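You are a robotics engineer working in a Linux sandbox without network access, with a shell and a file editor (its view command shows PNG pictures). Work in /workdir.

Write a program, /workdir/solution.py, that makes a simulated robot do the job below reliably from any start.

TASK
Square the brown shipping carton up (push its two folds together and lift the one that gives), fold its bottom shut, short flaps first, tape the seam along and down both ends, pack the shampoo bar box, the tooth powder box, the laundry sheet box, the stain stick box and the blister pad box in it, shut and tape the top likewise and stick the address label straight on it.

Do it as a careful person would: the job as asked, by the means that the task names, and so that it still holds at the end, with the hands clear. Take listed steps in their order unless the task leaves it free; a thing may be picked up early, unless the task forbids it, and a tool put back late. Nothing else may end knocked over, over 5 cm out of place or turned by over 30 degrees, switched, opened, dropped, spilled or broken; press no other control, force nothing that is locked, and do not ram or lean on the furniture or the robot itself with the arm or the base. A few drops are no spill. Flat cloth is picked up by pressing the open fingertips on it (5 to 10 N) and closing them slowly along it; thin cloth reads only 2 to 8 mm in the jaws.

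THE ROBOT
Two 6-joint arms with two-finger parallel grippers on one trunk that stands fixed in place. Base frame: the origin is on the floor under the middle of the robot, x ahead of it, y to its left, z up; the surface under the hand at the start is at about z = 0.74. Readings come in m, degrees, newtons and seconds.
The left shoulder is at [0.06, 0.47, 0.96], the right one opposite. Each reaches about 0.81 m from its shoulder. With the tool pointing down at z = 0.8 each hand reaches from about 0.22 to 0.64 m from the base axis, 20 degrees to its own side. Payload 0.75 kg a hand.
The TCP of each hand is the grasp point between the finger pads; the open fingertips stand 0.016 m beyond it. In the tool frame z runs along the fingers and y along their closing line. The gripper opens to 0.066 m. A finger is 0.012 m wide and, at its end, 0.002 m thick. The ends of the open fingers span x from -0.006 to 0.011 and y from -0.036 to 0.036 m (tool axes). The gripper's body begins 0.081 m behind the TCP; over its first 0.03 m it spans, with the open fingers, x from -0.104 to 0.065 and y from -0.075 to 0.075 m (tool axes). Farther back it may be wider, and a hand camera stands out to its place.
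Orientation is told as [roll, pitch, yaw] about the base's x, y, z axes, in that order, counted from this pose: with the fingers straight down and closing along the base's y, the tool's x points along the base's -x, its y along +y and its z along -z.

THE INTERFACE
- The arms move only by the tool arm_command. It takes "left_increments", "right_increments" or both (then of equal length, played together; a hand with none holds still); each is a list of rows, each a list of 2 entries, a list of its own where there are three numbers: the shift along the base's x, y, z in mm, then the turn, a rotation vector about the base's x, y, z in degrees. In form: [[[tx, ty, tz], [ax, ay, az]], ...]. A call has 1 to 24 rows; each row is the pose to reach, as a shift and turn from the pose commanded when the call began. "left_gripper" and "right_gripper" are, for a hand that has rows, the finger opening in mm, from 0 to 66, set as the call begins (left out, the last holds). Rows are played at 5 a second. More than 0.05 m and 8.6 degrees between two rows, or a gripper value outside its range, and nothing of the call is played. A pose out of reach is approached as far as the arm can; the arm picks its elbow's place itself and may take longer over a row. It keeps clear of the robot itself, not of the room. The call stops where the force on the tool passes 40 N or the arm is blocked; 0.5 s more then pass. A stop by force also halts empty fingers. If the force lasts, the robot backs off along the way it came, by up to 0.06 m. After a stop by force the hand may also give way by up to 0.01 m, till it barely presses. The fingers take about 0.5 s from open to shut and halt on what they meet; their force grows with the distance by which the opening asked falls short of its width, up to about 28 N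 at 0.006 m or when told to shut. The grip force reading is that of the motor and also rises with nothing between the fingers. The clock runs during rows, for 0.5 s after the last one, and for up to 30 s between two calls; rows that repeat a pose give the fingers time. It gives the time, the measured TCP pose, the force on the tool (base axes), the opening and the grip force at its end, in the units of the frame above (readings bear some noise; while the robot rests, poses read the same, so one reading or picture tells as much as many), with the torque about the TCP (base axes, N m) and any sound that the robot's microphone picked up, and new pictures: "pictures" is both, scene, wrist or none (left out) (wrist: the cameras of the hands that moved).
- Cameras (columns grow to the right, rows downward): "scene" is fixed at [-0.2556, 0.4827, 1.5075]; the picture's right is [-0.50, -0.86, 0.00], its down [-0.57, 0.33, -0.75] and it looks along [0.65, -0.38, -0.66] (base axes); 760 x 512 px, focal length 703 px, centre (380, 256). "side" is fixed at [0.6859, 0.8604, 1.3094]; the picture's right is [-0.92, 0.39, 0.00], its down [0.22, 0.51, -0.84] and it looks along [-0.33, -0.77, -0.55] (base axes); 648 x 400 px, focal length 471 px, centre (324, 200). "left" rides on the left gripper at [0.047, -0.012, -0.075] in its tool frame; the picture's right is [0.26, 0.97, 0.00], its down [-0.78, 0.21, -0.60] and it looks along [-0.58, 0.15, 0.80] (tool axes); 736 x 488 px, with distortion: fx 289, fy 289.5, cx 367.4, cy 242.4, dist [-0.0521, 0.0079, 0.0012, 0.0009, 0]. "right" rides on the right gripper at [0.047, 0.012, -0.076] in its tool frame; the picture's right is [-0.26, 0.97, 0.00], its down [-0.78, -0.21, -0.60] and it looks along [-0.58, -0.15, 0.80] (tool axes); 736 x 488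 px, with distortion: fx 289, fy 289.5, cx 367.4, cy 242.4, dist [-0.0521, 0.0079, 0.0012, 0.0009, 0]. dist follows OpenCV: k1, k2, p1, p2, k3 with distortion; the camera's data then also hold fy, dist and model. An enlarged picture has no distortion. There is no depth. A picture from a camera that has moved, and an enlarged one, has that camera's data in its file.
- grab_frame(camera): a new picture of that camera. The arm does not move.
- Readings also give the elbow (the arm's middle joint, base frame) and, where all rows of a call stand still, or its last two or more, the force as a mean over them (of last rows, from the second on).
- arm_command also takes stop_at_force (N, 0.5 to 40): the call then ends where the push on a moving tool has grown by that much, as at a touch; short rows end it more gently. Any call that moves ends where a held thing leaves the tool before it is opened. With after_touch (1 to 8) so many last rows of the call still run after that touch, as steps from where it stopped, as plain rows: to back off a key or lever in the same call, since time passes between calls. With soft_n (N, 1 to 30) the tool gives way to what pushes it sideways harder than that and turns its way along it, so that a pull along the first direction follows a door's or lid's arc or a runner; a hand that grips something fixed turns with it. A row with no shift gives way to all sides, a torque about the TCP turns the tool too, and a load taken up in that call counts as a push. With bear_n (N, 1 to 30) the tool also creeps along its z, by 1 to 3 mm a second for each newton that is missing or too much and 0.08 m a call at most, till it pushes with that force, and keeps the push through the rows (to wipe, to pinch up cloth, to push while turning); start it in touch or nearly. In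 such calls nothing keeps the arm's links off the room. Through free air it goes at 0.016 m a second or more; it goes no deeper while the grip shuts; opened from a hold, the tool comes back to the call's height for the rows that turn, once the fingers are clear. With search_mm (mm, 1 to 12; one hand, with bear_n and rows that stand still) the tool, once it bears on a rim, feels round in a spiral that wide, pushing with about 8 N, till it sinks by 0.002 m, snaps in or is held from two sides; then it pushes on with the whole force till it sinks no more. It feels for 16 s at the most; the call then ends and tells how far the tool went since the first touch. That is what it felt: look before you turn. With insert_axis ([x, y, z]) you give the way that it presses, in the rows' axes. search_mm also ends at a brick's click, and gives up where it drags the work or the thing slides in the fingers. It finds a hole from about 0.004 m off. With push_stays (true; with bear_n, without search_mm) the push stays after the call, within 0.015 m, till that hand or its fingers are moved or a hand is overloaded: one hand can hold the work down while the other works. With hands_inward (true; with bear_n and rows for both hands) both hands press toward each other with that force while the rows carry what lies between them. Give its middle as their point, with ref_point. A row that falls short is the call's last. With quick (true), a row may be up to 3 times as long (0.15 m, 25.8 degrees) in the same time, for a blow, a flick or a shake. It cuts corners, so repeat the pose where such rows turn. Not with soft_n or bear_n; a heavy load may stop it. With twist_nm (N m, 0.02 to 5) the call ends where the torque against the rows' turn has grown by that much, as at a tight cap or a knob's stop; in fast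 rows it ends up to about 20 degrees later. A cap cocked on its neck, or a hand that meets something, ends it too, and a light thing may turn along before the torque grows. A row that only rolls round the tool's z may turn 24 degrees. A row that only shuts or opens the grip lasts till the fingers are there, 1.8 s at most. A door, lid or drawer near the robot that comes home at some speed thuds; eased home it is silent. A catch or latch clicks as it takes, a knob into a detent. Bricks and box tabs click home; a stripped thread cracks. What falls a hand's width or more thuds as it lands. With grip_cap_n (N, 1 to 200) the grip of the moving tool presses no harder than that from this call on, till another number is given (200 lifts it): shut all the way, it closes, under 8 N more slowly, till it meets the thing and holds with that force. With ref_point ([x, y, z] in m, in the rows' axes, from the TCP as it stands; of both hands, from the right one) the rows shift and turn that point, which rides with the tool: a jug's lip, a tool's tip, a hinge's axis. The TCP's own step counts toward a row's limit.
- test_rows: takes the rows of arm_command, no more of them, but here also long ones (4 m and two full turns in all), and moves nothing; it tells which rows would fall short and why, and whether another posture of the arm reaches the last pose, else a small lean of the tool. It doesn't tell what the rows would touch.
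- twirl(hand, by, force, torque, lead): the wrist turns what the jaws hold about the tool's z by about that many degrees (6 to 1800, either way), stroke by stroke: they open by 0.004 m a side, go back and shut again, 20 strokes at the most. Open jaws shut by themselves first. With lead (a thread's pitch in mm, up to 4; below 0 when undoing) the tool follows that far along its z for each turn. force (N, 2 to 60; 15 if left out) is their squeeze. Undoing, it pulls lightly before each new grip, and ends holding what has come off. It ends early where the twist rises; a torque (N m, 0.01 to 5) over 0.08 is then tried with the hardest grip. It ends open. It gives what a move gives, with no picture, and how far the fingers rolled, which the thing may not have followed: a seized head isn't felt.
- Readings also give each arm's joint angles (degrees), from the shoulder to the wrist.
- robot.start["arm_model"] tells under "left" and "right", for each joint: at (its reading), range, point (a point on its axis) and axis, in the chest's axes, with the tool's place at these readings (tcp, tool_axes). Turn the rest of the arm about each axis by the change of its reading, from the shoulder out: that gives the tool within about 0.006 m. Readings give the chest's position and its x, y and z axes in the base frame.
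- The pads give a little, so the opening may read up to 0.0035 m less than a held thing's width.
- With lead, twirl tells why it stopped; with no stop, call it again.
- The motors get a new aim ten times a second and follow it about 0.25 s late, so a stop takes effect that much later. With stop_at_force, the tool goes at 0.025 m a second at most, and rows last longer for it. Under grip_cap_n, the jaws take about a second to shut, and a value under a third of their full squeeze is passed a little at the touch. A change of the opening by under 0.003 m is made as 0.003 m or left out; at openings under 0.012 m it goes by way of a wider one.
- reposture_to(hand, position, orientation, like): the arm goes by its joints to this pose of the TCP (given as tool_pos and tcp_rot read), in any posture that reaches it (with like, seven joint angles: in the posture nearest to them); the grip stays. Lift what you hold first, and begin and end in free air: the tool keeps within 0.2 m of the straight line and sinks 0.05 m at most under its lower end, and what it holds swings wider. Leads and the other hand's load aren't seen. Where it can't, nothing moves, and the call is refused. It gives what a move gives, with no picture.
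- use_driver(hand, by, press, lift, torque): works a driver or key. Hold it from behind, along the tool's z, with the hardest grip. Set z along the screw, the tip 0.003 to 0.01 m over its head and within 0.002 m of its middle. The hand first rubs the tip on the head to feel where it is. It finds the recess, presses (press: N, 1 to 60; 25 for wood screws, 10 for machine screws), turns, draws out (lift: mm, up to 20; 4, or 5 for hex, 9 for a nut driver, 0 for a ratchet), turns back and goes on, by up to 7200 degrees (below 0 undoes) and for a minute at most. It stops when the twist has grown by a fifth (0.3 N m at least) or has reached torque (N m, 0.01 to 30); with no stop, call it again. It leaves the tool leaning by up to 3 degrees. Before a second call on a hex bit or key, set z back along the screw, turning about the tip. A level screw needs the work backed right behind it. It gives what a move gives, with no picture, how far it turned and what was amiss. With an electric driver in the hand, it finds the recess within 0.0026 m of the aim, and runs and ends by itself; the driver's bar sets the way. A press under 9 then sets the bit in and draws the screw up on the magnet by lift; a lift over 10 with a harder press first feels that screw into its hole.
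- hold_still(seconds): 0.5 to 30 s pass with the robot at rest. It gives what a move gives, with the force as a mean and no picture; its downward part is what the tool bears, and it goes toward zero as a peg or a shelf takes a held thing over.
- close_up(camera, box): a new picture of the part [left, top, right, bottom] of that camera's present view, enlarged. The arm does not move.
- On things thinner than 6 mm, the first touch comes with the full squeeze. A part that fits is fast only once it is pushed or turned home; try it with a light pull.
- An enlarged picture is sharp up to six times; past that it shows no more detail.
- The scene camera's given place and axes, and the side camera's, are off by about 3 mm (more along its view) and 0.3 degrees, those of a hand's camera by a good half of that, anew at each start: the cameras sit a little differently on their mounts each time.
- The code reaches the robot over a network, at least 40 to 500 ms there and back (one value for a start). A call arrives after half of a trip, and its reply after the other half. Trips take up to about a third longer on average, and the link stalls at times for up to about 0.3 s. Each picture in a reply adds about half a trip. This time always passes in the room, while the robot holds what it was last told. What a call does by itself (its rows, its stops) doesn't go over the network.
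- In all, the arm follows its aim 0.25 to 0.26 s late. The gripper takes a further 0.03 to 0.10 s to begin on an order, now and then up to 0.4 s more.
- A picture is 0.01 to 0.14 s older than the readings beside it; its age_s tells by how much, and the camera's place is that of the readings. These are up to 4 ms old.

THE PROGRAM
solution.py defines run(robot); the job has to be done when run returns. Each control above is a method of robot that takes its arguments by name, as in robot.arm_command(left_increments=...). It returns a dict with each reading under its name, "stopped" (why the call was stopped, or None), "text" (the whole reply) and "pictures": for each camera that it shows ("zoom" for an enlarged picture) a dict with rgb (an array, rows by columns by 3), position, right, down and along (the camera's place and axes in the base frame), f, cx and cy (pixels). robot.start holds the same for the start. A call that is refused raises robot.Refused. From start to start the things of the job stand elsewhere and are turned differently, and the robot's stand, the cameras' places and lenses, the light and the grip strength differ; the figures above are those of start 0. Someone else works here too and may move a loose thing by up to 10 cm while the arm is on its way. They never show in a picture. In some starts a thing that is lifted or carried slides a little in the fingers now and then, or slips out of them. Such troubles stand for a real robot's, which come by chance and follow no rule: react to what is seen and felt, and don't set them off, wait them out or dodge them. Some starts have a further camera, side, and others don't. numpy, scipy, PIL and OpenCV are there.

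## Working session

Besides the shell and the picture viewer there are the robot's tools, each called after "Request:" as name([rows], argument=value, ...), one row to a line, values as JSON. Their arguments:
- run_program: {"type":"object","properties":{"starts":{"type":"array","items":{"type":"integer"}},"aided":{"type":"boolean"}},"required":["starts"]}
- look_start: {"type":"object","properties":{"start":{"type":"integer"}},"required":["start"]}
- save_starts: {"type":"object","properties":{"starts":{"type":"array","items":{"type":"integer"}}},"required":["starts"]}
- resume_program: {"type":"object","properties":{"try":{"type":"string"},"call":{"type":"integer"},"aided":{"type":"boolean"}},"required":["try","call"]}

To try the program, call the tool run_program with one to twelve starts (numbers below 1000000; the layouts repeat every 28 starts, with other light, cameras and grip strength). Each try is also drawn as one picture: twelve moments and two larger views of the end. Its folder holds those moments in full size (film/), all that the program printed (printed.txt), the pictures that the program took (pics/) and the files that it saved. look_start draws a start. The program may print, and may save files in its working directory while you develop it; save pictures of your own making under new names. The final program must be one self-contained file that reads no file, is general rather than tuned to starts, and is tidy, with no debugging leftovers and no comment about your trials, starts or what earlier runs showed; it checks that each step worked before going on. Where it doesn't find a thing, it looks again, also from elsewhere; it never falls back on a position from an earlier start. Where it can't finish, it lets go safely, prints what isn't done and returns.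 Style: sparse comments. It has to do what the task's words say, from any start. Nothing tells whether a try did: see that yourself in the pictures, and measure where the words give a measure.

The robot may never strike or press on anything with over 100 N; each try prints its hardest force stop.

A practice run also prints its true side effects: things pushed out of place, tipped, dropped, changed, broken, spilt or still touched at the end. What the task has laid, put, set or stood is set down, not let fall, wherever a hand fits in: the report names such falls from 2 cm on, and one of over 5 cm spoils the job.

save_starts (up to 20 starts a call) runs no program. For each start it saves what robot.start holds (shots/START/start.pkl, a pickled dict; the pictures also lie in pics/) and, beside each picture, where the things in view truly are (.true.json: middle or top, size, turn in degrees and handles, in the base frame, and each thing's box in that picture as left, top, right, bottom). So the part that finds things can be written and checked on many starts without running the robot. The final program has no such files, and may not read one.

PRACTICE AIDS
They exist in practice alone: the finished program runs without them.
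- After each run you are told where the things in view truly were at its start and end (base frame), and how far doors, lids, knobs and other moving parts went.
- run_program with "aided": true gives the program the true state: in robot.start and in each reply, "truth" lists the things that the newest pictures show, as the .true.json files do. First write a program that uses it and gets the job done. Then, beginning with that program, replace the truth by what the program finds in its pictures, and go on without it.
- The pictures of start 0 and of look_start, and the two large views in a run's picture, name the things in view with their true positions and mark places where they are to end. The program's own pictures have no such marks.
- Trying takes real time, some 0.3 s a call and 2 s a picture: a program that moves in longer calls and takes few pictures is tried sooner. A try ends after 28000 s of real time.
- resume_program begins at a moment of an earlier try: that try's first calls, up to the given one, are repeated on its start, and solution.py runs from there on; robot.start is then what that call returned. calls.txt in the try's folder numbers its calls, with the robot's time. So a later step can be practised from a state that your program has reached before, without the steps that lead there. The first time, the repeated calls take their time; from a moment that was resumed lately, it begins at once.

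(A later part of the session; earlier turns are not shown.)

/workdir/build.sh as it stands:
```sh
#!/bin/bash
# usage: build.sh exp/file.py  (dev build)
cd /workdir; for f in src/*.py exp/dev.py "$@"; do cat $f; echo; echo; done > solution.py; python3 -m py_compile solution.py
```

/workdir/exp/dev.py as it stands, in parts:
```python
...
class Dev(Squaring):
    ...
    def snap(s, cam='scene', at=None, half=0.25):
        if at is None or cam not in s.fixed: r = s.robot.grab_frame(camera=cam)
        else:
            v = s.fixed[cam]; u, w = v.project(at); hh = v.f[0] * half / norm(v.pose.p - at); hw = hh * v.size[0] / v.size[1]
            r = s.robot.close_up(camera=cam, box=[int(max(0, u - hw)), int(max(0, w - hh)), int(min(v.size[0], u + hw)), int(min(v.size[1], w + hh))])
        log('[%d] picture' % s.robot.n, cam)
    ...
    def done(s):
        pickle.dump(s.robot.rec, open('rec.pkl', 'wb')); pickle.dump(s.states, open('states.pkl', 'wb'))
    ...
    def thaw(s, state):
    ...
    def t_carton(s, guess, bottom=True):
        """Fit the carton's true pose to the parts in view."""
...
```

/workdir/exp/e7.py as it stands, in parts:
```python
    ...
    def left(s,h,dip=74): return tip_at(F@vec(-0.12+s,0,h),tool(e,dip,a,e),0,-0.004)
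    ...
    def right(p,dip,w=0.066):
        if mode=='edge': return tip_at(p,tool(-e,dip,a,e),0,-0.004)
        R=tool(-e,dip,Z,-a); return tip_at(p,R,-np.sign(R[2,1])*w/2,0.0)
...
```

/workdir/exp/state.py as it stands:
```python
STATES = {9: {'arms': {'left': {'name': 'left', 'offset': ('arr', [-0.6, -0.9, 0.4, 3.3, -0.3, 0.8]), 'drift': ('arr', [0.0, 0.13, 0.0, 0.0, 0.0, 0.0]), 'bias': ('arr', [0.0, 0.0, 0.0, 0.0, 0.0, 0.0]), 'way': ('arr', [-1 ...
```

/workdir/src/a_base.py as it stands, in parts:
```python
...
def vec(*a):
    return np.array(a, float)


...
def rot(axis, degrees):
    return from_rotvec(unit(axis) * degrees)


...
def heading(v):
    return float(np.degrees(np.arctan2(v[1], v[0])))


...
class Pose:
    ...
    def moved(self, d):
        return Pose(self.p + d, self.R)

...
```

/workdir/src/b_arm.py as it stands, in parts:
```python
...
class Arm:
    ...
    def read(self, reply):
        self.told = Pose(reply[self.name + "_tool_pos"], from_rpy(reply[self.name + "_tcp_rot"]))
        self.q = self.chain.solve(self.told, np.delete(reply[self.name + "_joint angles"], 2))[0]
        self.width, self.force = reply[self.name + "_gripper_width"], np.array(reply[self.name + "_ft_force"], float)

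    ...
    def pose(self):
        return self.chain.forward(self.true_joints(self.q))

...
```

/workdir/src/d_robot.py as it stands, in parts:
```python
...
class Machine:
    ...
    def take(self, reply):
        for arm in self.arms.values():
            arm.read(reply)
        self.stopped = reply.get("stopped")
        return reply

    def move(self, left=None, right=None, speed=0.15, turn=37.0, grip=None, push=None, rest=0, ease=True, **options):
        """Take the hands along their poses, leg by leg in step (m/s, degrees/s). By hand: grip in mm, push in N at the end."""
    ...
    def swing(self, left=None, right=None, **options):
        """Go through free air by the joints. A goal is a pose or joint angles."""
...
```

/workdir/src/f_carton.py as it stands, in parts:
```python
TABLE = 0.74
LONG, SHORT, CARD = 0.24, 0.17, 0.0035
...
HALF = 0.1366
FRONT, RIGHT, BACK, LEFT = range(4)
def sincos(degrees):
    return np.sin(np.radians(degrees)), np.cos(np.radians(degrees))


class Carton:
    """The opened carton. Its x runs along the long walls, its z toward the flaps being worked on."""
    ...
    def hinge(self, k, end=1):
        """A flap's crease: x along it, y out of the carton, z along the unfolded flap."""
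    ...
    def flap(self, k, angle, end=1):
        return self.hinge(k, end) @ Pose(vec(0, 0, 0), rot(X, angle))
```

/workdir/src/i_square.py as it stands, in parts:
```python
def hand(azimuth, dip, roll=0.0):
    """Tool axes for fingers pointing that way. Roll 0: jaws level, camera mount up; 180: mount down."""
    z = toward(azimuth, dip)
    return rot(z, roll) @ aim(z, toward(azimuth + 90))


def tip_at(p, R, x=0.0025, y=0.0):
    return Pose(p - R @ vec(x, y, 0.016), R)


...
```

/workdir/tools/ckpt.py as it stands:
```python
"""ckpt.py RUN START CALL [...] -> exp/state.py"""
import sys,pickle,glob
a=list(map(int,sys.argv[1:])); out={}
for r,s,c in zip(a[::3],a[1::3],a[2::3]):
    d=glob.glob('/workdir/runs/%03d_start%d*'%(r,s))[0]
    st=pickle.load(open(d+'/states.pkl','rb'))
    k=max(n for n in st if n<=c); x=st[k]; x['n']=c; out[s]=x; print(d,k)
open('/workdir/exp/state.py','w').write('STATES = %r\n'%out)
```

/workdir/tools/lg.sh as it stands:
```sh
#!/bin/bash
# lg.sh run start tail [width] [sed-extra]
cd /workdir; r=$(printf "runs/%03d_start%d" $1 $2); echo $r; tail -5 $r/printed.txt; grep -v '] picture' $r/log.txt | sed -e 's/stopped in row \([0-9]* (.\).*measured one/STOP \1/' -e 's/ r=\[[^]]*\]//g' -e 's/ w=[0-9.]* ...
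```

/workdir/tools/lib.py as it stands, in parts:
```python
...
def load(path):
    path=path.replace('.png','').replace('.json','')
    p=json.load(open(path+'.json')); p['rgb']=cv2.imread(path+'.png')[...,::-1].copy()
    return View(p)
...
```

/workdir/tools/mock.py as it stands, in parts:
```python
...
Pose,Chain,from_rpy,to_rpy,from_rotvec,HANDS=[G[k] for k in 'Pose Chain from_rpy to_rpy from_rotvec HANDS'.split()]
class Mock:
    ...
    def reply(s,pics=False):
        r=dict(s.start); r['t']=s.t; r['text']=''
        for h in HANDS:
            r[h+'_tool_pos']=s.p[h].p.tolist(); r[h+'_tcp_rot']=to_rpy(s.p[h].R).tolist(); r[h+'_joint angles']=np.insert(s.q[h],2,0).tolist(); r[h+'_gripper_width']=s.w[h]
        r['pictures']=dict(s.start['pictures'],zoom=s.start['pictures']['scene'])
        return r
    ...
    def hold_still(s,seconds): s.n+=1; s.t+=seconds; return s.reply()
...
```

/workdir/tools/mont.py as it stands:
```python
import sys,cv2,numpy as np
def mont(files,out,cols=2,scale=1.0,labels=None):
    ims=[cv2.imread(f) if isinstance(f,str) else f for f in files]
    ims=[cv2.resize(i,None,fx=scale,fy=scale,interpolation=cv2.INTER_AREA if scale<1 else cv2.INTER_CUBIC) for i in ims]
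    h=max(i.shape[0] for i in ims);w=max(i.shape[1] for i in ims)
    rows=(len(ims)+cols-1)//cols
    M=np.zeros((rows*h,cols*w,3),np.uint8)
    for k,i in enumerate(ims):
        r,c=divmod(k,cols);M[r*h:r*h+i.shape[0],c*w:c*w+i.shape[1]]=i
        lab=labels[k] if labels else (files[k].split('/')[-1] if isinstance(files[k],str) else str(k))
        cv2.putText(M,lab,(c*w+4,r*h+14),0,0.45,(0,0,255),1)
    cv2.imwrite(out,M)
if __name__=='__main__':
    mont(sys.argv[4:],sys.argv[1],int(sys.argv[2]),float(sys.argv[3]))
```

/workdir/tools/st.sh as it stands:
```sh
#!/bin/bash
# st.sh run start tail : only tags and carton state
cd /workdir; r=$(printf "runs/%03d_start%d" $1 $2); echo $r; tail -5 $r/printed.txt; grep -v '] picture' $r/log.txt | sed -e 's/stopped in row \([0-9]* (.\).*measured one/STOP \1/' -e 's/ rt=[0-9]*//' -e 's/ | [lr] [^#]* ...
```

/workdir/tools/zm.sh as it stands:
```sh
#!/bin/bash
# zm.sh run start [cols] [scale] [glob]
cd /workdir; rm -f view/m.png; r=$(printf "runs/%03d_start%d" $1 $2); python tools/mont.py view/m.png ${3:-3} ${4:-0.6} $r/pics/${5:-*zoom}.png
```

Request:
resume_program(try="022_start9", call=25, aided=true)

```text
start 9: the program ran to its end; ended at 118 s after 47 calls; force stops 0; side effects: wj carton front bottom is still touched; picture: runs/025_start9/film.png
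truly, at the start (base frame, m): brown shipping carton middle [0.447, 0.091, 0.742], turned -94.0 degrees; shampoo bar box middle [0.374, 0.376, 0.757], turned -178.0 degrees; brown shipping carton inside top [0.402, 0.095, 0.828], turned -94.0 degrees; tooth powder box middle [0.51, 0.356, 0.758], turned -23.0 degrees; laundry sheet box middle [0.598, 0.466, 0.755], turned 5.0 degrees; stain stick box middle [0.545, 0.561, 0.756], turned -170.0 degrees; blister pad box middle [0.732, 0.308, 0.753], turned -6.0 degrees; address label middle [0.538, -0.456, 0.815], turned -97.0 degrees; brown shipping carton back bottom flap middle [0.34, -0.071, 0.752], turned to 0.0 degrees (shut 90.0, open 0.0); brown shipping carton right bottom flap middle [0.341, -0.106, 0.745], turned to -0.0 degrees (shut 90.0, open 0.0); brown shipping carton front bottom flap middle [0.353, 0.098, 0.742], turned to 0.0 degrees (shut 90.0, open 0.0); brown shipping carton back wall middle [0.434, -0.078, 0.752], turned to 178.0 degrees (shut 90.0, open 0.0); brown shipping carton left bottom flap middle [0.36, 0.133, 0.749], turned to 0.0 degrees (shut 90.0, open 0.0); brown shipping carton left wall middle [0.449, 0.126, 0.749], turned to 2.0 degrees (shut 90.0, open 0.0); brown shipping carton back top flap middle [0.527, -0.085, 0.752], turned to 0.0 degrees (shut 90.0, open 0.0); brown shipping carton front top flap middle [0.54, 0.084, 0.742], turned to 0.0 degrees (shut 90.0, open 0.0)
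truly, at the end (base frame, m): brown shipping carton middle [0.321, -0.003, 0.876], turned -104.0 degrees; shampoo bar box middle [0.374, 0.376, 0.757], turned -178.0 degrees; brown shipping carton inside top [0.405, -0.024, 0.921], turned -104.0 degrees; tooth powder box middle [0.51, 0.356, 0.758], turned -23.0 degrees; laundry sheet box middle [0.598, 0.466, 0.755], turned 5.0 degrees; stain stick box middle [0.545, 0.561, 0.756], turned -170.0 degrees; blister pad box middle [0.732, 0.308, 0.753], turned -6.0 degrees; address label middle [0.538, -0.456, 0.815], turned -97.0 degrees; brown shipping carton front bottom flap middle [0.32, -0.003, 0.97], turned to -1.4 degrees (shut 90.0, open 0.0); brown shipping carton left bottom flap middle [0.424, 0.052, 0.94], turned to 66.6 degrees (shut 90.0, open 0.0); brown shipping carton right bottom flap middle [0.386, -0.108, 0.941], turned to 65.9 degrees (shut 90.0, open 0.0); brown shipping carton back bottom flap middle [0.489, -0.052, 0.97], turned to -1.5 degrees (shut 90.0, open 0.0); brown shipping carton left wall middle [0.435, 0.09, 0.876], turned to 87.7 degrees (shut 90.0, open 0.0); brown shipping carton back wall middle [0.488, -0.052, 0.876], turned to 92.3 degrees (shut 90.0, open 0.0); brown shipping carton right wall middle [0.375, -0.146, 0.876], turned to 87.7 degrees (shut 90.0, open 0.0); brown shipping carton left top flap middle [0.435, 0.09, 0.787], turned to 0.0 degrees (shut 90.0, open 0.0)
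truly, parts that move: brown shipping carton back bottom flap turns from 90 (shut) to 0 (open) degrees: 0 at the start, -8.5 to 2.4 on the way, -1.5 at the end; brown shipping carton right bottom flap turns from 90 (shut) to 0 (open) degrees: -0 at the start, -0 to 123.8 on the way, 65.9 at the end; brown shipping carton front bottom flap turns from 90 (shut) to 0 (open) degrees: 0 at the start, -4.9 to 3.1 on the way, -1.4 at the end; brown shipping carton back wall turns from 90 (shut) to 0 (open) degrees: 178 at the start, 45 to 178 on the way, 92.3 at the end; brown shipping carton left bottom flap turns from 90 (shut) to 0 (open) degrees: 0 at the start, 0 to 123.1 on the way, 66.6 at the end; brown shipping carton left wall turns from 90 (shut) to 0 (open) degrees: 2 at the start, 2 to 135 on the way, 87.7 at the end; brown shipping carton back top flap turns from 90 (shut) to 0 (open) degrees: 0 at the start, 0 to 0.2 on the way, 0.2 at the end; brown shipping carton front top flap turns from 90 (shut) to 0 (open) degrees: 0 at the start, -1.3 to 0 on the way, -1.3 at the end
```

```bash
cd /workdir; tools/st.sh 25 9 50 150; tools/zm.sh 25 9 2
```

```text
runs/025_start9
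carton [433.5, -53.1, 825.5] yaw -93.5 z [-1. 0.06 -0. ] th 73.7 parts 10 res 0.4 fbf=0.6 lw=73.7 C=[435, -29, 742]/-94/0
[30] t=42.8 # fbf=0.6 lw=73.7 C=[435 -29 742]/-94/0
[31] t=47.4 # fbf=0.6 lw=73.7 C=[435 -29 742]/-94/0
[32] t=49.9 # fbf=0.6 lw=73.7 C=[435 -29 742]/-94/0
[33] t=51.9 # bbf=-8.5 fbf=0.6 lw=66.3 C=[424 -11 750]/-95/5
[34] t=55.6 # bbf=-2.5 fbf=0.6 lw=72.3 C=[240 12 912]/-92/80
[35] t=58.5 # bbf=0.9 fbf=0.6 lw=73.2 C=[308 7 879]/-91/90
[36] t=59.9 # bbf=0.9 fbf=0.6 lw=73.3 C=[307 5 876]/-92/90
[37] t=61.2 # bbf=0.9 fbf=0.6 lw=73.3 C=[307 5 876]/-92/90
carton [389.9, -21.9, 876.1] yaw -91.7 z [ 0. -0. 1.] th 73.3 parts 10 res 0.7 bbf=0.9 fbf=0.6 lw=73.3 C=[307, 5, 876]/-92/90
[40] t=66.7 # bbf=0.9 fbf=0.6 lw=73.3 C=[307 5 876]/-92/90
[41] t=68.0 # bbf=0.9 fbf=0.6 lw=73.3 C=[307 5 876]/-92/90
[42] square t=70.8 # bbf=2.4 fbf=3.1 lbf=2.0 lw=84.7 rbf=2.0 C=[308 -5 876]/-96/90
[43] fork 12 t=72.0 # bbf=2.3 fbf=2.8 lbf=1.6 lw=101.7 rbf=1.5 C=[307 -31 876]/-96/90
[44] fork 30 t=73.5 # bbf=0.9 lbf=1.7 lw=122.8 rbf=2.7 C=[332 -41 876]/-105/90
[45] fork 60 t=75.2 # bbf=-5.1 fbf=-4.9 lbf=9.3 lw=131.9 rbf=9.2 C=[345 -52 876]/-103/90
[47] t=77.3 # fbf=-1.4 ftf=-1.3 lbf=1.9 lw=104.7 rbf=1.4 C=[325 -14 877]/-105/90
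[48] t=78.6 # fbf=-1.4 ftf=-1.3 lbf=1.5 lw=94.2 rbf=1.4 C=[325 -8 876]/-102/90
carton [411.1, -19.4, 876.1] yaw -102.0 z [-0. 0. 1.] th 94.2 parts 10 res 0.7 fbf=-1.4 ftf=-1.3 lbf=1.5 lw=94.2 rbf=1.4 C=[325, -8, 876]/-102/90
[52] t=86.3 # fbf=-1.4 ftf=-1.3 lbf=1.5 lw=94.2 rbf=1.4 C=[325 -8 876]/-102/90
[53] t=87.5 # fbf=-1.4 ftf=-1.3 lbf=3.3 lw=94.2 rbf=10.7 C=[327 -8 877]/-102/90
[54] short 55 t=89.4 # bbf=-0.9 fbf=-1.4 ftf=-1.3 lbf=20.3 lw=86.9 rbf=59.1 C=[329 -9 876]/-105/90
[55] short 90 t=91.0 # bbf=-1.5 fbf=-1.4 ftf=-1.3 lbf=80.6 lw=87.7 rbf=89.2 C=[325 -8 876]/-105/90
[56] short 30 t=93.0 # bbf=-1.5 fbf=-1.4 ftf=-1.3 lbf=39.4 lw=87.0 rbf=44.6 C=[319 -13 876]/-104/90
[58] short 90 t=99.8 # bbf=-1.5 fbf=-1.4 ftf=-1.3 lbf=85.9 lw=87.8 rbf=88.9 C=[322 -7 876]/-104/90
[59] short 30 t=101.8 # bbf=-1.5 fbf=-1.4 ftf=-1.3 lbf=48.8 lw=87.7 rbf=51.0 C=[321 -6 876]/-104/90
[60] short 135 t=104.9 # bbf=-1.5 fbf=-1.4 ftf=-1.3 lbf=123.1 lw=87.8 rbf=123.7 C=[322 -3 876]/-105/90
[62] short 50 t=107.6 # bbf=-1.5 fbf=-1.4 ftf=-1.3 lbf=66.6 lw=87.7 rbf=66.0 C=[321 -3 876]/-104/90
[63] t=109.1 # bbf=-1.5 fbf=-1.4 ftf=-1.3 lbf=66.6 lw=87.7 rbf=66.0 C=[321 -3 876]/-104/90
carton [404.8, -27.7, 875.8] yaw -104.2 z [-0. -0. 1.] th 87.7 parts 10 res 1.5 bbf=-1.5 fbf=-1.4 ftf=-1.3 lbf=66.6 lw=87.7 rbf=66.0 C=[321, -3, 876]/
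[67] t=110.8 # bbf=-1.5 fbf=-1.4 ftf=-1.3 lbf=66.6 lw=87.7 rbf=66.0 C=[321 -3 876]/-104/90 || left hand out of reach approached as far as the arm can:
[68] t=112.1 # bbf=-1.5 fbf=-1.4 ftf=-1.3 lbf=66.6 lw=87.7 rbf=66.0 C=[321 -3 876]/-104/90
[69] long 15 t=114.2 # bbf=-1.5 fbf=-1.4 ftf=-1.3 lbf=66.6 lw=87.7 rbf=66.0 C=[321 -3 876]/-104/90
[70] long 35 t=115.6 # bbf=-1.5 fbf=-1.4 ftf=-1.3 lbf=66.6 lw=87.7 rbf=66.0 C=[321 -3 876]/-104/90
[71] long 60 t=117.3 # bbf=-1.5 fbf=-1.4 ftf=-1.3 lbf=66.6 lw=87.7 rbf=65.9 C=[321 -3 876]/-104/90
```

View /workdir/view/m.png

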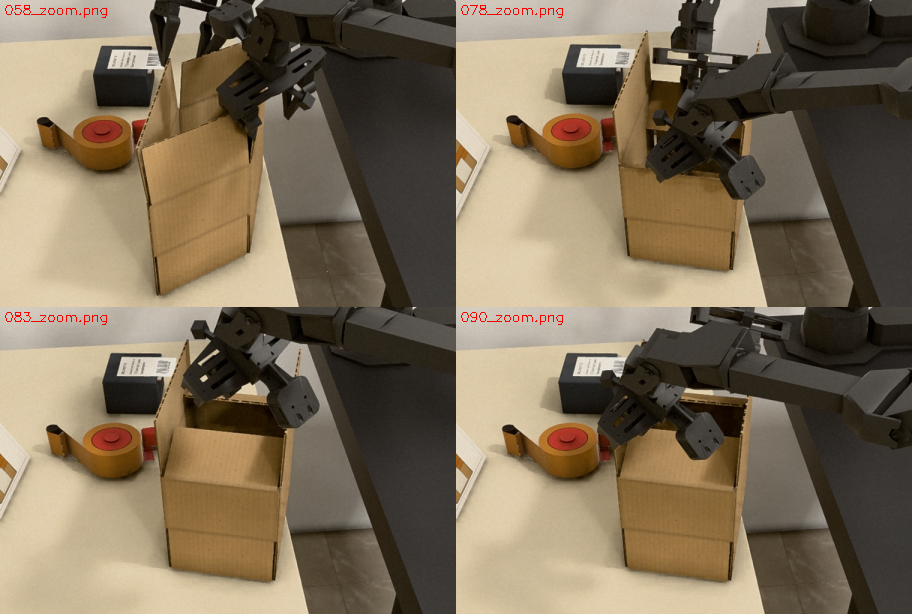

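```bash
cd /workdir; tools/lg.sh 25 9 5 420; grep '^\[67\]' runs/025_start9/log.txt | cut -c250-700
```

```text
runs/025_start9
[67] t=110.8 | l [379 50 1057] d=[110.5 35.0 7.1] F=[8 -8 3] | r [430 -99 1056] d=[-95.8 -22.7 6.1] F=[-5 -5 -4] # bbf=-1.5 fbf=-1.4 ftf=-1.3 lbf=66.6 lw=87.7 rbf=66.0 C=[321 -3 876]/-104/90 || left hand out of reach approached as far as the arm can: row 2 (row 2: joint 6 at its end (1 is at the shoulder); short by 0.007 m and 1.0 degrees)
[68] t=112.1 | l [388 49 1009] d=[109.9 36.5 8.0] F=[0 -1 3] | r [420 -95 1013] d=[-96.0 -21.1 11.8] F=[7 6 0] # bbf=-1.5 fbf=-1.4 ftf=-1.3 lbf=66.6 lw=87.7 rbf=66.0 C=[321 -3 876]/-104/90
[69] long 15 t=114.2 | l [437 36 1013] d=[110.5 35.6 6.4] F=[-7 6 -1] | r [373 -83 1016] d=[-94.8 -21.7 9.6] F=[7 7 1] # bbf=-1.5 fbf=-1.4 ftf=-1.3 lbf=66.6 lw=87.7 rbf=66.0 C=[321 -3 876]/-104/90
[70] long 35 t=115.6 | l [459 31 1005] d=[111.1 36.3 6.9] F=[-9 7 -2] | r [352 -78 1008] d=[-93.5 -21.5 10.0] F=[8 6 0] # bbf=-1.5 fbf=-1.4 ftf=-1.3 lbf=66.6 lw=87.7 rbf=66.0 C=[321 -3 876]/-104/90
[71] long 60 t=117.3 | l [480 25 984] d=[110.6 35.2 6.8] F=[-8 6 0] | r [331 -72 988] d=[-93.7 -21.3 10.5] F=[7 6 1] # bbf=-1.5 fbf=-1.4 ftf=-1.3 lbf=66.6 lw=87.7 rbf=65.9 C=[321 -3 876]/-104/90
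=66.6 lw=87.7 rbf=66.0 C=[321 -3 876]/-104/90 || left hand out of reach approached as far as the arm can: row 2 (row 2: joint 6 at its end (1 is at the shoulder); short by 0.007 m and 1.0 degrees)
```

```bash
cd /workdir; tools/lg.sh 25 9 26 260 | head -20; python - <<'EOF'
import pickle
r=pickle.load(open('runs/025_start9/rec.pkl','rb'))
for n,k,rep in r:
    if n=='arm_command': last=rep
print({k:v for k,v in last.items() if k!='truth'})
EOF
```

```text
runs/025_start9
carton [389.9, -21.9, 876.1] yaw -91.7 z [ 0. -0. 1.] th 73.3 parts 10 res 0.7 bbf=0.9 fbf=0.6 lw=73.3 C=[307, 5, 876]/-92/90
[40] t=66.7 | l [317 138 1065] d=[-0.5 0.2 0.8] F=[0 0 -5] | r [453 -189 1069] d=[-0.1 -0.7 1.1] F=[8 5 3] # bbf=0.9 fbf=0.6 lw=73.3 C=[307 5 876]/-92/90
[41] t=68.0 | l [320 134 1005] d=[0.3 1.0 1.3] F=[2 -2 4] | r [450 -183 1010] d=[-0.9 0.1 1.7] F=[0 0 3] # bbf=0.9 fbf=0.6 lw=73.3 C=[307 5 876]/-92/90
[42] square t=70.8 | l [339 99 1004] d=[1.3 2.7 -1.0] F=[-5 9 -2] | r [437 -150 1010] d=[4.4 -4.1 0.8] F=[-6 -7 -2] # bbf=2.4 fbf=3.1 lbf=2.0 lw=84.7 rbf=2.0 C=[308 -5 876]/-96/90
[43] fork 12 t=72.0 | l [339 87 1004] d=[3.2 3.7 -1.2] F=[-6 9 -2] | r [439 -140 1010] d=[4.7 -6.3 0.8] F=[-6 -7 -2] # bbf=2.3 fbf=2.8 lbf=1.6 lw=101.7 rbf=1.5 C=[307 -31 876]/-96/90
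[44] fork 30 t=73.5 | l [336 69 1000] d=[1.8 3.6 -0.9] F=[-6 9 -1] | r [442 -120 1008] d=[4.5 -4.8 3.3] F=[-6 -7 -1] # bbf=0.9 lbf=1.7 lw=122.8 rbf=2.7 C=[332 -41 876]/-105/90
[45] fork 60 t=75.2 | l [344 50 987] d=[12.8 8.4 5.6] F=[-4 10 3] | r [455 -104 1004] d=[14.8 -12.4 19.1] F=[-6 -12 12] # bbf=-5.1 fbf=-4.9 lbf=9.3 lw=131.9 rbf=9.2 C=[345 -52 876]/-103/90
[47] t=77.3 | l [326 93 1005] d=[-0.2 -0.2 0.7] F=[5 -6 0] | r [445 -143 1008] d=[0.2 -0.2 0.2] F=[8 6 0] # fbf=-1.4 ftf=-1.3 lbf=1.9 lw=104.7 rbf=1.4 C=[325 -14 877]/-105/90
[48] t=78.6 | l [321 101 1064] d=[-0.5 -1.0 0.4] F=[0 -2 -3] | r [449 -153 1069] d=[-0.2 -0.7 1.5] F=[2 2 -4] # fbf=-1.4 ftf=-1.3 lbf=1.5 lw=94.2 rbf=1.4 C=[325 -8 876]/-102/90
carton [411.1, -19.4, 876.1] yaw -102.0 z [-0. 0. 1.] th 94.2 parts 10 res 0.7 fbf=-1.4 ftf=-1.3 lbf=1.5 lw=94.2 rbf=1.4 C=[325, -8, 876]/-102/90
[52] t=86.3 | l [428 106 1045] d=[-0.3 -0.1 -1.7] F=[1 -2 2] | r [381 -151 1047] d=[-0.2 -0.6 -0.6] F=[6 4 1] # fbf=-1.4 ftf=-1.3 lbf=1.5 lw=94.2 rbf=1.4 C=[325 -8 876]/-102/90
[53] t=87.5 | l [429 109 998] d=[0.9 2.9 1.3] F=[1 -1 4] | r [384 -145 1018] d=[2.8 5.4 20.0] F=[2 1 18] # fbf=-1.4 ftf=-1.3 lbf=3.3 lw=94.2 rbf=10.7 C=[327 -8 877]/-102/90
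[54] short 55 t=89.4 | l [440 76 977] d=[17.7 15.2 3.5] F=[-6 11 0] | r [393 -111 975] d=[6.1 -6.7 1.5] F=[-5 -8 2] # bbf=-0.9 fbf=-1.4 ftf=-1.3 lbf=20.3 lw=86.9 rbf=59.1 C=[329 -9 876]/-105/90
[55] short 90 t=91.0 | l [431 52 946] d=[10.0 5.5 7.3] F=[4 2 7] | r [392 -93 941] d=[2.7 -2.0 2.6] F=[1 -3 5] # bbf=-1.5 fbf=-1.4 ftf=-1.3 lbf=80.6 lw=87.7 rbf=89.2 C=[325 -8 876]/-105/90
[56] short 30 t=93.0 | l [424 82 990] d=[-0.8 0.5 1.2] F=[8 -7 0] | r [383 -126 990] d=[-1.0 0.2 0.3] F=[7 6 -1] # bbf=-1.5 fbf=-1.4 ftf=-1.3 lbf=39.4 lw=87.0 rbf=44.6 C=[319 -13 876]/-104/90
[58] short 90 t=99.8 | l [422 46 943] d=[1.6 -0.2 4.8] F=[-1 0 6] | r [392 -92 942] d=[3.1 -1.6 3.1] F=[1 -1 4] # bbf=-1.5 fbf=-1.4 ftf=-1.3 lbf=85.9 lw=87.8 rbf=88.9 C=[322 -7 876]/-104/90
[59] short 30 t=101.8 | l [423 83 990] d=[-1.8 0.8 0.6] F=[8 -7 -1] | r [383 -125 990] d=[-0.7 0.8 -0.1] F=[7 5 0] # bbf=-1.5 fbf=-1.4 ftf=-1.3 lbf=48.8 lw=87.7 rbf=51.0 C=[321 -6 876]/-104/90
[60] short 135 t=104.9 | l [422 51 913] d=[-1.2 -10.7 18.4] F=[-2 -4 14] | r [386 -100 902] d=[-0.9 6.2 7.2] F=[0 3 9] # bbf=-1.5 fbf=-1.4 ftf=-1.3 lbf=123.1 lw=87.8 rbf=123.7 C=[322 -3 876]/-105/90
[62] short 50 t=107.6 | l [423 64 979] d=[0.0 -0.1 1.7] F=[8 -8 -1] | r [385 -107 977] d=[-1.1 0.8 -0.2] F=[7 4 -2] # bbf=-1.5 fbf=-1.4 ftf=-1.3 lbf=66.6 lw=87.7 rbf=66.0 C=[321 -3 876]/-104/90
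{'stopped': None, 't': 117.3, 'left_tool_pos': [0.4826, 0.0253, 0.9792], 'left_tcp_rot': [16.2, 30.0, 138.0], 'left_ft_force': [-8.5, 6.3, -0.4], 'left_ft_torque': [0.2, 0.09, -0.06], 'left_gripper_width': 0.0, 'left_grip_force': 15.4, 'left_joint angles': [41.1, 34.1, 0.0, 61.7, 20.2, 56.2, 167.6], 'left_elbow': [0.2239, 0.327, 1.175], 'right_tool_pos': [0.3376, -0.0684, 0.9934], 'right_tcp_rot': [18.1, 34.2, -77.2], 'right_ft_force': [6.8, 5.9, 0.7], 'right_ft_torque': [-0.09, 0.2, 0.08], 'right_gripper_width': 0.0, 'right_grip_force': 15.4, 'right_joint angles': [49.7, 5.9, 0.0, 104.0, 23.8, 36.6, 117.5], 'right_elbow': [0.1179, -0.4009, 1.2519], "left joints allow a turn about the tool's z of": [340.0, 0.0], "right joints allow a turn about the tool's z of": [50.0, -290.0], 'chest position': [0.0001, 0.0, 0.96], 'chest axes': [[1.0, 0.0, 0.0], [0.0, 1.0, 0.0], [0.0, 0.0, 1.0]]}
```

```bash
cd /workdir; python tools/ckpt.py 25 9 63; python - <<'EOF'
s=open('src/d_robot.py').read()
s=s.replace('''        self.stopped = reply.get("stopped")
''','''        self.stopped = reply.get("stopped") or ("out of reach" if "out of reach" in reply["text"] else None)
''')
open('src/d_robot.py','w').write(s)
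EOF
cat > exp/e14.py <<'EOF'
def pushers(c,ks,phi,r,s=0.0,out=0.0,dip=56,up=0,azs=(-75,75),rolls=(155,155)):
    poses=[]
    for k,az,ro in zip(ks,azs,rolls):
        f=c.flap(k,phi)
        poses.append(tip_at(f@vec(-s,CARD+out+0.003*sincos(phi)[1],r)+up*Z,hand(az,dip,ro),0.0025))
    return poses
def run(robot):
    d=Dev(robot); d.err=(vec(-0.0036,-0.0026,0),0)
    try:
        if not d.mock: d.thaw(STATES[9])
        c=d.t_carton(Carton(Pose([0.405,-0.028,TABLE+HALF],rot(Z,-104)),88))
        ks=(FRONT,BACK); K=dict(azs=(-80,60),rolls=(205,140))
        d.swing(*pushers(c,ks,0,0.068,0,0.03,up=0.05,**K),grip={'left':0,'right':0}); d.move(*pushers(c,ks,0,0.068,0,0.025,**K))
        for a,b in((0,12),(12,25),(25,40),(40,60)):
            d.move(*zip(*[pushers(c,ks,p,0.07,**K) for p in np.linspace(a,b,4)]),speed=0.04,tag='long %d'%b)
        d.snap('scene',c.pose.p,0.25)
        d.move(*zip(*[pushers(c,ks,p,0.07,**K) for p in np.linspace(60,-10,4)]),speed=0.06,tag='back')
    finally: d.done()
EOF
./build.sh exp/state.py exp/geo.py exp/e14.py; python tools/mock.py 9
```

```text
/workdir/runs/025_start9 63
start 9 calls 8 t 13
```

Request:
resume_program(try="025_start9", call=63, aided=true)

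```text
start 9: the program ran to its end; ended at 123 s after 12 calls; force stops 0; side effects: wj carton back bottom is still touched; wj carton front bottom is still touched; picture: runs/026_start9/film.png
truly, at the start (base frame, m): brown shipping carton middle [0.447, 0.091, 0.742], turned -94.0 degrees; shampoo bar box middle [0.374, 0.376, 0.757], turned -178.0 degrees; brown shipping carton inside top [0.402, 0.095, 0.828], turned -94.0 degrees; tooth powder box middle [0.51, 0.356, 0.758], turned -23.0 degrees; laundry sheet box middle [0.598, 0.466, 0.755], turned 5.0 degrees; stain stick box middle [0.545, 0.561, 0.756], turned -170.0 degrees; blister pad box middle [0.732, 0.308, 0.753], turned -6.0 degrees; address label middle [0.538, -0.456, 0.815], turned -97.0 degrees; brown shipping carton back bottom flap middle [0.34, -0.071, 0.752], turned to 0.0 degrees (shut 90.0, open 0.0); brown shipping carton right bottom flap middle [0.341, -0.106, 0.745], turned to -0.0 degrees (shut 90.0, open 0.0); brown shipping carton front bottom flap middle [0.353, 0.098, 0.742], turned to 0.0 degrees (shut 90.0, open 0.0); brown shipping carton back wall middle [0.434, -0.078, 0.752], turned to 178.0 degrees (shut 90.0, open 0.0); brown shipping carton left bottom flap middle [0.36, 0.133, 0.749], turned to 0.0 degrees (shut 90.0, open 0.0); brown shipping carton left wall middle [0.449, 0.126, 0.749], turned to 2.0 degrees (shut 90.0, open 0.0); brown shipping carton back top flap middle [0.527, -0.085, 0.752], turned to 0.0 degrees (shut 90.0, open 0.0); brown shipping carton front top flap middle [0.54, 0.084, 0.742], turned to 0.0 degrees (shut 90.0, open 0.0)
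truly, at the end (base frame, m): brown shipping carton middle [0.334, -0.038, 0.876], turned -109.0 degrees; shampoo bar box middle [0.374, 0.376, 0.757], turned -178.0 degrees; brown shipping carton inside top [0.415, -0.066, 0.921], turned -109.0 degrees; tooth powder box middle [0.51, 0.356, 0.758], turned -23.0 degrees; laundry sheet box middle [0.598, 0.466, 0.755], turned 5.0 degrees; stain stick box middle [0.545, 0.561, 0.756], turned -170.0 degrees; blister pad box middle [0.732, 0.308, 0.753], turned -6.0 degrees; address label middle [0.538, -0.456, 0.815], turned -97.0 degrees; brown shipping carton front bottom flap middle [0.338, -0.039, 0.97], turned to 5.6 degrees (shut 90.0, open 0.0); brown shipping carton back bottom flap middle [0.494, -0.094, 0.97], turned to 5.1 degrees (shut 90.0, open 0.0); brown shipping carton left bottom flap middle [0.443, 0.011, 0.94], turned to 66.6 degrees (shut 90.0, open 0.0); brown shipping carton right bottom flap middle [0.388, -0.144, 0.941], turned to 66.0 degrees (shut 90.0, open 0.0); brown shipping carton back wall middle [0.498, -0.095, 0.876], turned to 90.1 degrees (shut 90.0, open 0.0); brown shipping carton left wall middle [0.456, 0.049, 0.876], turned to 89.9 degrees (shut 90.0, open 0.0); brown shipping carton right wall middle [0.375, -0.181, 0.876], turned to 89.9 degrees (shut 90.0, open 0.0); brown shipping carton front top flap middle [0.332, -0.037, 0.783], turned to -1.6 degrees (shut 90.0, open 0.0)
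truly, parts that move: brown shipping carton back bottom flap turns from 90 (shut) to 0 (open) degrees: 0 at the start, -8.5 to 5.9 on the way, 5.1 at the end; brown shipping carton right bottom flap turns from 90 (shut) to 0 (open) degrees: -0 at the start, -0 to 123.8 on the way, 66 at the end; brown shipping carton front bottom flap turns from 90 (shut) to 0 (open) degrees: 0 at the start, -4.9 to 6 on the way, 5.6 at the end; brown shipping carton back wall turns from 90 (shut) to 0 (open) degrees: 178 at the start, 48.1 to 178 on the way, 90.1 at the end; brown shipping carton left bottom flap turns from 90 (shut) to 0 (open) degrees: 0 at the start, 0 to 123.1 on the way, 66.6 at the end; brown shipping carton left wall turns from 90 (shut) to 0 (open) degrees: 2 at the start, 2 to 132 on the way, 89.9 at the end; brown shipping carton back top flap turns from 90 (shut) to 0 (open) degrees: 0 at the start, 0 to 0.2 on the way, 0.2 at the end; brown shipping carton front top flap turns from 90 (shut) to 0 (open) degrees: 0 at the start, -1.9 to 0.6 on the way, -1.6 at the end
```

```bash
cd /workdir; tools/lg.sh 26 9 26 260; tools/zm.sh 26 9 2
```

```text
runs/026_start9
carton [404.8, -27.7, 875.8] yaw -104.2 z [-0. -0. 1.] th 87.7 parts 10 res 1.5 bbf=-1.5 fbf=-1.4 ftf=-1.3 lbf=66.6 lw=87.7 rbf=66.0 C=[321, -3, 876]/-104/90
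[68] t=112.5 | l [283 14 1058] d=[-0.5 0.7 1.7] F=[5 -8 2] | r [513 -73 1059] d=[-1.2 0.0 2.3] F=[-11 -7 -4] # bbf=-1.5 fbf=-1.4 ftf=-1.3 lbf=66.6 lw=87.7 rbf=66.0 C=[321 -3 876]/-104/90
[69] t=113.8 | l [288 13 1008] d=[-0.5 0.8 1.1] F=[1 0 3] | r [507 -72 1008] d=[-1.9 0.5 1.2] F=[12 8 1] # bbf=-1.5 fbf=-1.4 ftf=-1.3 lbf=66.6 lw=87.7 rbf=66.0 C=[321 -3 876]/-104/90
[70] long 12 t=115.6 | l [316 -1 1009] d=[-10.3 -3.1 0.9] F=[-10 10 -2] | r [484 -76 1012] d=[13.1 -13.5 2.7] F=[14 5 1] # bbf=5.7 fbf=5.7 ftf=0.6 lbf=66.6 lw=89.9 rbf=66.0 C=[319 -8 876]/-108/90
[71] long 25 t=116.9 | l [318 -10 1009] d=[-23.6 -8.8 4.6] F=[-14 13 2] | r [485 -86 1012] d=[29.2 -27.7 6.7] F=[18 2 3] # bbf=5.8 fbf=5.8 lbf=66.6 lw=89.9 rbf=66.0 C=[322 -18 876]/-108/90
[72] long 40 t=118.4 | l [323 -22 1010] d=[-35.6 -16.2 13.4] F=[-20 17 9] | r [488 -98 1012] d=[48.4 -43.8 15.3] F=[23 0 6] # bbf=5.9 fbf=6.0 ftf=-1.9 lbf=66.6 lw=89.9 rbf=66.1 C=[326 -29 876]/-108/90
[73] long 60 t=119.8 STOP 4 (r | l [327 -30 1009] d=[-0.0 -0.0 -0.0] F=[1 -2 1] | r [492 -109 1014] d=[-0.0 -0.0 -0.0] F=[-6 -5 -1] # bbf=4.6 fbf=5.5 ftf=-1.6 lbf=66.6 lw=89.9 rbf=65.9 C=[331 -37 876]/-109/90
[75] back t=122.5 STOP 10 (r | l [330 -30 1009] d=[-0.0 -0.0 -0.0] F=[-1 1 0] | r [493 -108 1016] d=[-0.0 -0.0 -0.0] F=[5 2 2] # bbf=5.1 fbf=5.6 ftf=-1.6 lbf=66.6 lw=89.9 rbf=66.0 C=[334 -38 876]/-109/90
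```

```bash
cd /workdir; cat > exp/e14.py <<'EOF'
def press(c,k,phi,r=0.055,s=0.0,out=0.0,dip=52,up=0,roll=180):
    return tip_at(c.flap(k,phi)@vec(-s,CARD+out+0.003*sincos(phi)[1],r)+up*Z,hand(heading(-c.hinge(k).R[:,1]),dip,roll),0.0025)
def fork(c,k,phi,z,y=CARD/2,x=0.068,dip=33):
    return c.flap(k,phi)@tip_at(vec(x,y,z),hand(180,dip,0),0.0075)
def run(robot):
    d=Dev(robot); d.err=(vec(-0.0036,-0.0026,0),0)
    try:
        if not d.mock: d.thaw(STATES[9])
        c=d.t_carton(Carton(Pose([0.405,-0.028,TABLE+HALF],rot(Z,-104)),88))
        both=lambda phi,**k:[press(c,kk,phi,**k) for kk in(LEFT,RIGHT)]
        def go(a,b,**k): d.move(*zip(*[both(p) for p in np.linspace(a,b,7)]),speed=0.06,tag='short %d'%b,**k)
        d.swing(*both(55,up=0.06),grip={'left':0,'right':0}); go(55,130); go(130,150); go(150,55)
        go(55,145); d.take(d.robot.hold_still(seconds=25)); go(145,55)
        d.move(press(c,LEFT,55,s=0.02),d.right.goal.moved(0.09*Z))
        d.swing(right=fork(c,BACK,0,0.11,-0.008),grip={'right':40})
        d.move(press(c,LEFT,100,s=0.02),fork(c,BACK,0,-0.008,-0.008),speed=0.08,tag='down')
        d.move(right=fork(c,BACK,0,-0.008),grip={'right':12},speed=0.02,rest=2,tag='narrow')
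        for a,b in((0,20),(20,40),(40,60)):
            d.move(right=[fork(c,BACK,p,np.interp(p,[0,20,45],[-0.008,-0.006,0.003])) for p in np.linspace(a,b,4)],turn=20,tag='twist %d'%b)
        d.snap('scene',c.pose.p,0.2); d.snap('side',c.pose.p,0.2)
        lp=lambda phi,out=0,up=0: tip_at(c.flap(FRONT,phi)@vec(0.0,CARD+out+0.003*sincos(phi)[1],0.072)+up*Z,hand(-75,52,205))
        d.move([d.left.goal.moved(0.11*Z),lp(0,0.025,0.04),lp(0,0.025)])
        for a,b in((0,40),(40,90),(90,115)): d.move([lp(p) for p in np.linspace(a,b,5)],speed=0.05,tag='front %d'%b)
        d.snap('scene',c.pose.p,0.2)
        d.move([lp(90)],speed=0.05); d.move(grip={'right':20}); d.move(right=d.right.goal.moved(-0.09*d.right.goal.R[:,2]),speed=0.08,tag='out')
        d.snap('scene',c.pose.p,0.2); c=d.t_carton(c)
    finally: d.done()
EOF
./build.sh exp/state.py exp/geo.py exp/e14.py; python tools/mock.py 9;  cat /tmp/mock/log.txt | sed -e 's/ d=[^q]*w=[0-9.]*//g' -e 's/#.*//' -e 's/t=.*rt=0//' | cut -c1-150
```

```text
call 14 row 3 right ['limit -2 q=[  34.   14.  116.  125.   24. -177.]']
call 15 row 0 right ['limit -27 q=[  36.   14.  119.  144.   26. -202.]']
call 24 row 0 right ['limit -61 q=[  39.   17.  124.  167.   37. -236.]']
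call 25 row 0 right ['limit -60 q=[  38.   14.  127.  166.   38. -235.]']
start 9 calls 26 t 73
[1]    | l [426 56 1040] q=[36 28 62 37 76 106] | r [384 -116 1045] q=[39 3 98 29 48 132] 
[2] short 130   | l [427 58 905] q=[36 34 78 42 60 91] | r [387 -114 903] q=[39 14 111 47 29 109] 
[3] short 150   | l [432 72 894] q=[35 34 80 44 59 88] | r [384 -128 901] q=[38 13 115 52 27 102] 
[4] short 55   | l [428 59 995] q=[36 28 71 39 68 99] | r [385 -117 984] q=[39 6 105 34 39 124] 
[5] short 145   | l [430 68 894] q=[35 34 80 43 59 88] | r [385 -124 904] q=[38 13 114 50 28 104] 
[7] short 55   | l [428 59 995] q=[36 28 71 39 68 99] | r [385 -117 984] q=[39 6 105 34 39 124] 
[8]    | l [405 63 990] q=[37 24 78 40 66 97] | r [385 -116 1079] q=[39 2 93 26 53 135] 
[10]    | r [462 -125 1057] q=[27 10 95 60 47 -81] 
[11] down   | l [403 50 932] q=[39 29 80 42 60 94] | r [462 -125 938] q=[27 20 105 80 40 -109] 
[12] narrow   | r [474 -126 943] q=[26 21 102 79 41 -108] 
[13] twist 20   | r [467 -124 953] q=[30 16 111 97 28 -140] 
[14] twist 40   | r [459 -122 958] q=[35 14 118 136 25 -192] 
[15] twist 60   | r [453 -121 942] q=[39 17 124 167 37 -236] 
[16] picture scene
[17] picture side
[18]    | l [290 13 1014] q=[60 8 97 16 38 130] 
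[19] front 40   | l [365 -5 1007] q=[53 18 83 21 43 122] 
[20] front 90   | l [393 -11 947] q=[50 26 83 25 37 115] 
[21] front 115   | l [385 -11 915] q=[51 28 87 29 32 111] 
[22] picture scene
[23]    | l [395 -13 969] q=[50 24 82 25 37 115] 
[24]    | r [453 -121 942] q=[39 17 124 167 37 -236] 
[25] out   | r [395 -186 973] q=[35 1 141 163 39 -233] 
[26] picture scene
```

```bash
cd /workdir; sed -i 's/hand(180,dip,0),0.0075)/hand(180,dip,180),-0.0025)/' exp/e14.py; ./build.sh exp/state.py exp/geo.py exp/e14.py; python tools/mock.py 9
```

```text
start 9 calls 25 t 68
```

Request:
resume_program(try="025_start9", call=63, aided=true)

```text
start 9: the program ran to its end; ended at 180 s after 31 calls; force stops 0; side effects: wj carton back bottom is still touched; wj carton front bottom is still touched; wj carton right bottom is still touched; picture: runs/027_start9/film.png
truly, at the start (base frame, m): brown shipping carton middle [0.447, 0.091, 0.742], turned -94.0 degrees; shampoo bar box middle [0.374, 0.376, 0.757], turned -178.0 degrees; brown shipping carton inside top [0.402, 0.095, 0.828], turned -94.0 degrees; tooth powder box middle [0.51, 0.356, 0.758], turned -23.0 degrees; laundry sheet box middle [0.598, 0.466, 0.755], turned 5.0 degrees; stain stick box middle [0.545, 0.561, 0.756], turned -170.0 degrees; blister pad box middle [0.732, 0.308, 0.753], turned -6.0 degrees; address label middle [0.538, -0.456, 0.815], turned -97.0 degrees; brown shipping carton back bottom flap middle [0.34, -0.071, 0.752], turned to 0.0 degrees (shut 90.0, open 0.0); brown shipping carton right bottom flap middle [0.341, -0.106, 0.745], turned to -0.0 degrees (shut 90.0, open 0.0); brown shipping carton front bottom flap middle [0.353, 0.098, 0.742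], turned to 0.0 degrees (shut 90.0, open 0.0); brown shipping carton back wall middle [0.434, -0.078, 0.752], turned to 178.0 degrees (shut 90.0, open 0.0); brown shipping carton left bottom flap middle [0.36, 0.133, 0.749], turned to 0.0 degrees (shut 90.0, open 0.0); brown shipping carton left wall middle [0.449, 0.126, 0.749], turned to 2.0 degrees (shut 90.0, open 0.0); brown shipping carton back top flap middle [0.527, -0.085, 0.752], turned to 0.0 degrees (shut 90.0, open 0.0); brown shipping carton front top flap middle [0.54, 0.084, 0.742], turned to 0.0 degrees (shut 90.0, open 0.0)
truly, at the end (base frame, m): brown shipping carton middle [0.379, -0.041, 0.876], turned -141.0 degrees; shampoo bar box middle [0.374, 0.376, 0.757], turned -178.0 degrees; brown shipping carton inside top [0.432, -0.106, 0.926], turned -141.0 degrees; tooth powder box middle [0.51, 0.356, 0.758], turned -23.0 degrees; laundry sheet box middle [0.598, 0.466, 0.755], turned 5.0 degrees; stain stick box middle [0.545, 0.561, 0.756], turned -170.0 degrees; blister pad box middle [0.732, 0.308, 0.753], turned -6.0 degrees; address label middle [0.538, -0.456, 0.815], turned -97.0 degrees; brown shipping carton front bottom flap middle [0.376, -0.037, 0.97], turned to 0.5 degrees (shut 90.0, open 0.0); brown shipping carton right bottom flap middle [0.37, -0.159, 0.929], turned to 88.8 degrees (shut 90.0, open 0.0); brown shipping carton back bottom flap middle [0.461, -0.152, 0.966], turned to 44.9 degrees (shut 90.0, open 0.0); brown shipping carton right wall middle [0.337, -0.187, 0.881], turned to 87.7 degrees (shut 90.0, open 0.0); brown shipping carton back wall middle [0.483, -0.18, 0.886], turned to 92.3 degrees (shut 90.0, open 0.0); brown shipping carton left bottom flap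 middle [0.49, -0.057, 0.932], turned to 84.7 degrees (shut 90.0, open 0.0); brown shipping carton left wall middle [0.526, -0.033, 0.881], turned to 87.7 degrees (shut 90.0, open 0.0); brown shipping carton front top flap middle [0.383, -0.045, 0.783], turned to 0.4 degrees (shut 90.0, open 0.0)
truly, parts that move: brown shipping carton back bottom flap turns from 90 (shut) to 0 (open) degrees: 0 at the start, -1.5 to 44.9 on the way, 44.9 at the end; brown shipping carton right bottom flap turns from 90 (shut) to 0 (open) degrees: -0 at the start, -0 to 120.4 on the way, 88.8 at the end; brown shipping carton front bottom flap turns from 90 (shut) to 0 (open) degrees: 0 at the start, -1.4 to 13.5 on the way, 0.5 at the end; brown shipping carton back wall turns from 90 (shut) to 0 (open) degrees: 178 at the start, 87.8 to 178 on the way, 92.3 at the end; brown shipping carton left bottom flap turns from 90 (shut) to 0 (open) degrees: 0 at the start, 0 to 120.7 on the way, 84.7 at the end; brown shipping carton left wall turns from 90 (shut) to 0 (open) degrees: 2 at the start, 2 to 92.2 on the way, 87.7 at the end; brown shipping carton back top flap turns from 90 (shut) to 0 (open) degrees: 0 at the start, 0 to 16.8 on the way, 13.6 at the end; brown shipping carton front top flap turns from 90 (shut) to 0 (open) degrees: 0 at the start, -6.3 to 0.4 on the way, 0.4 at the end
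```

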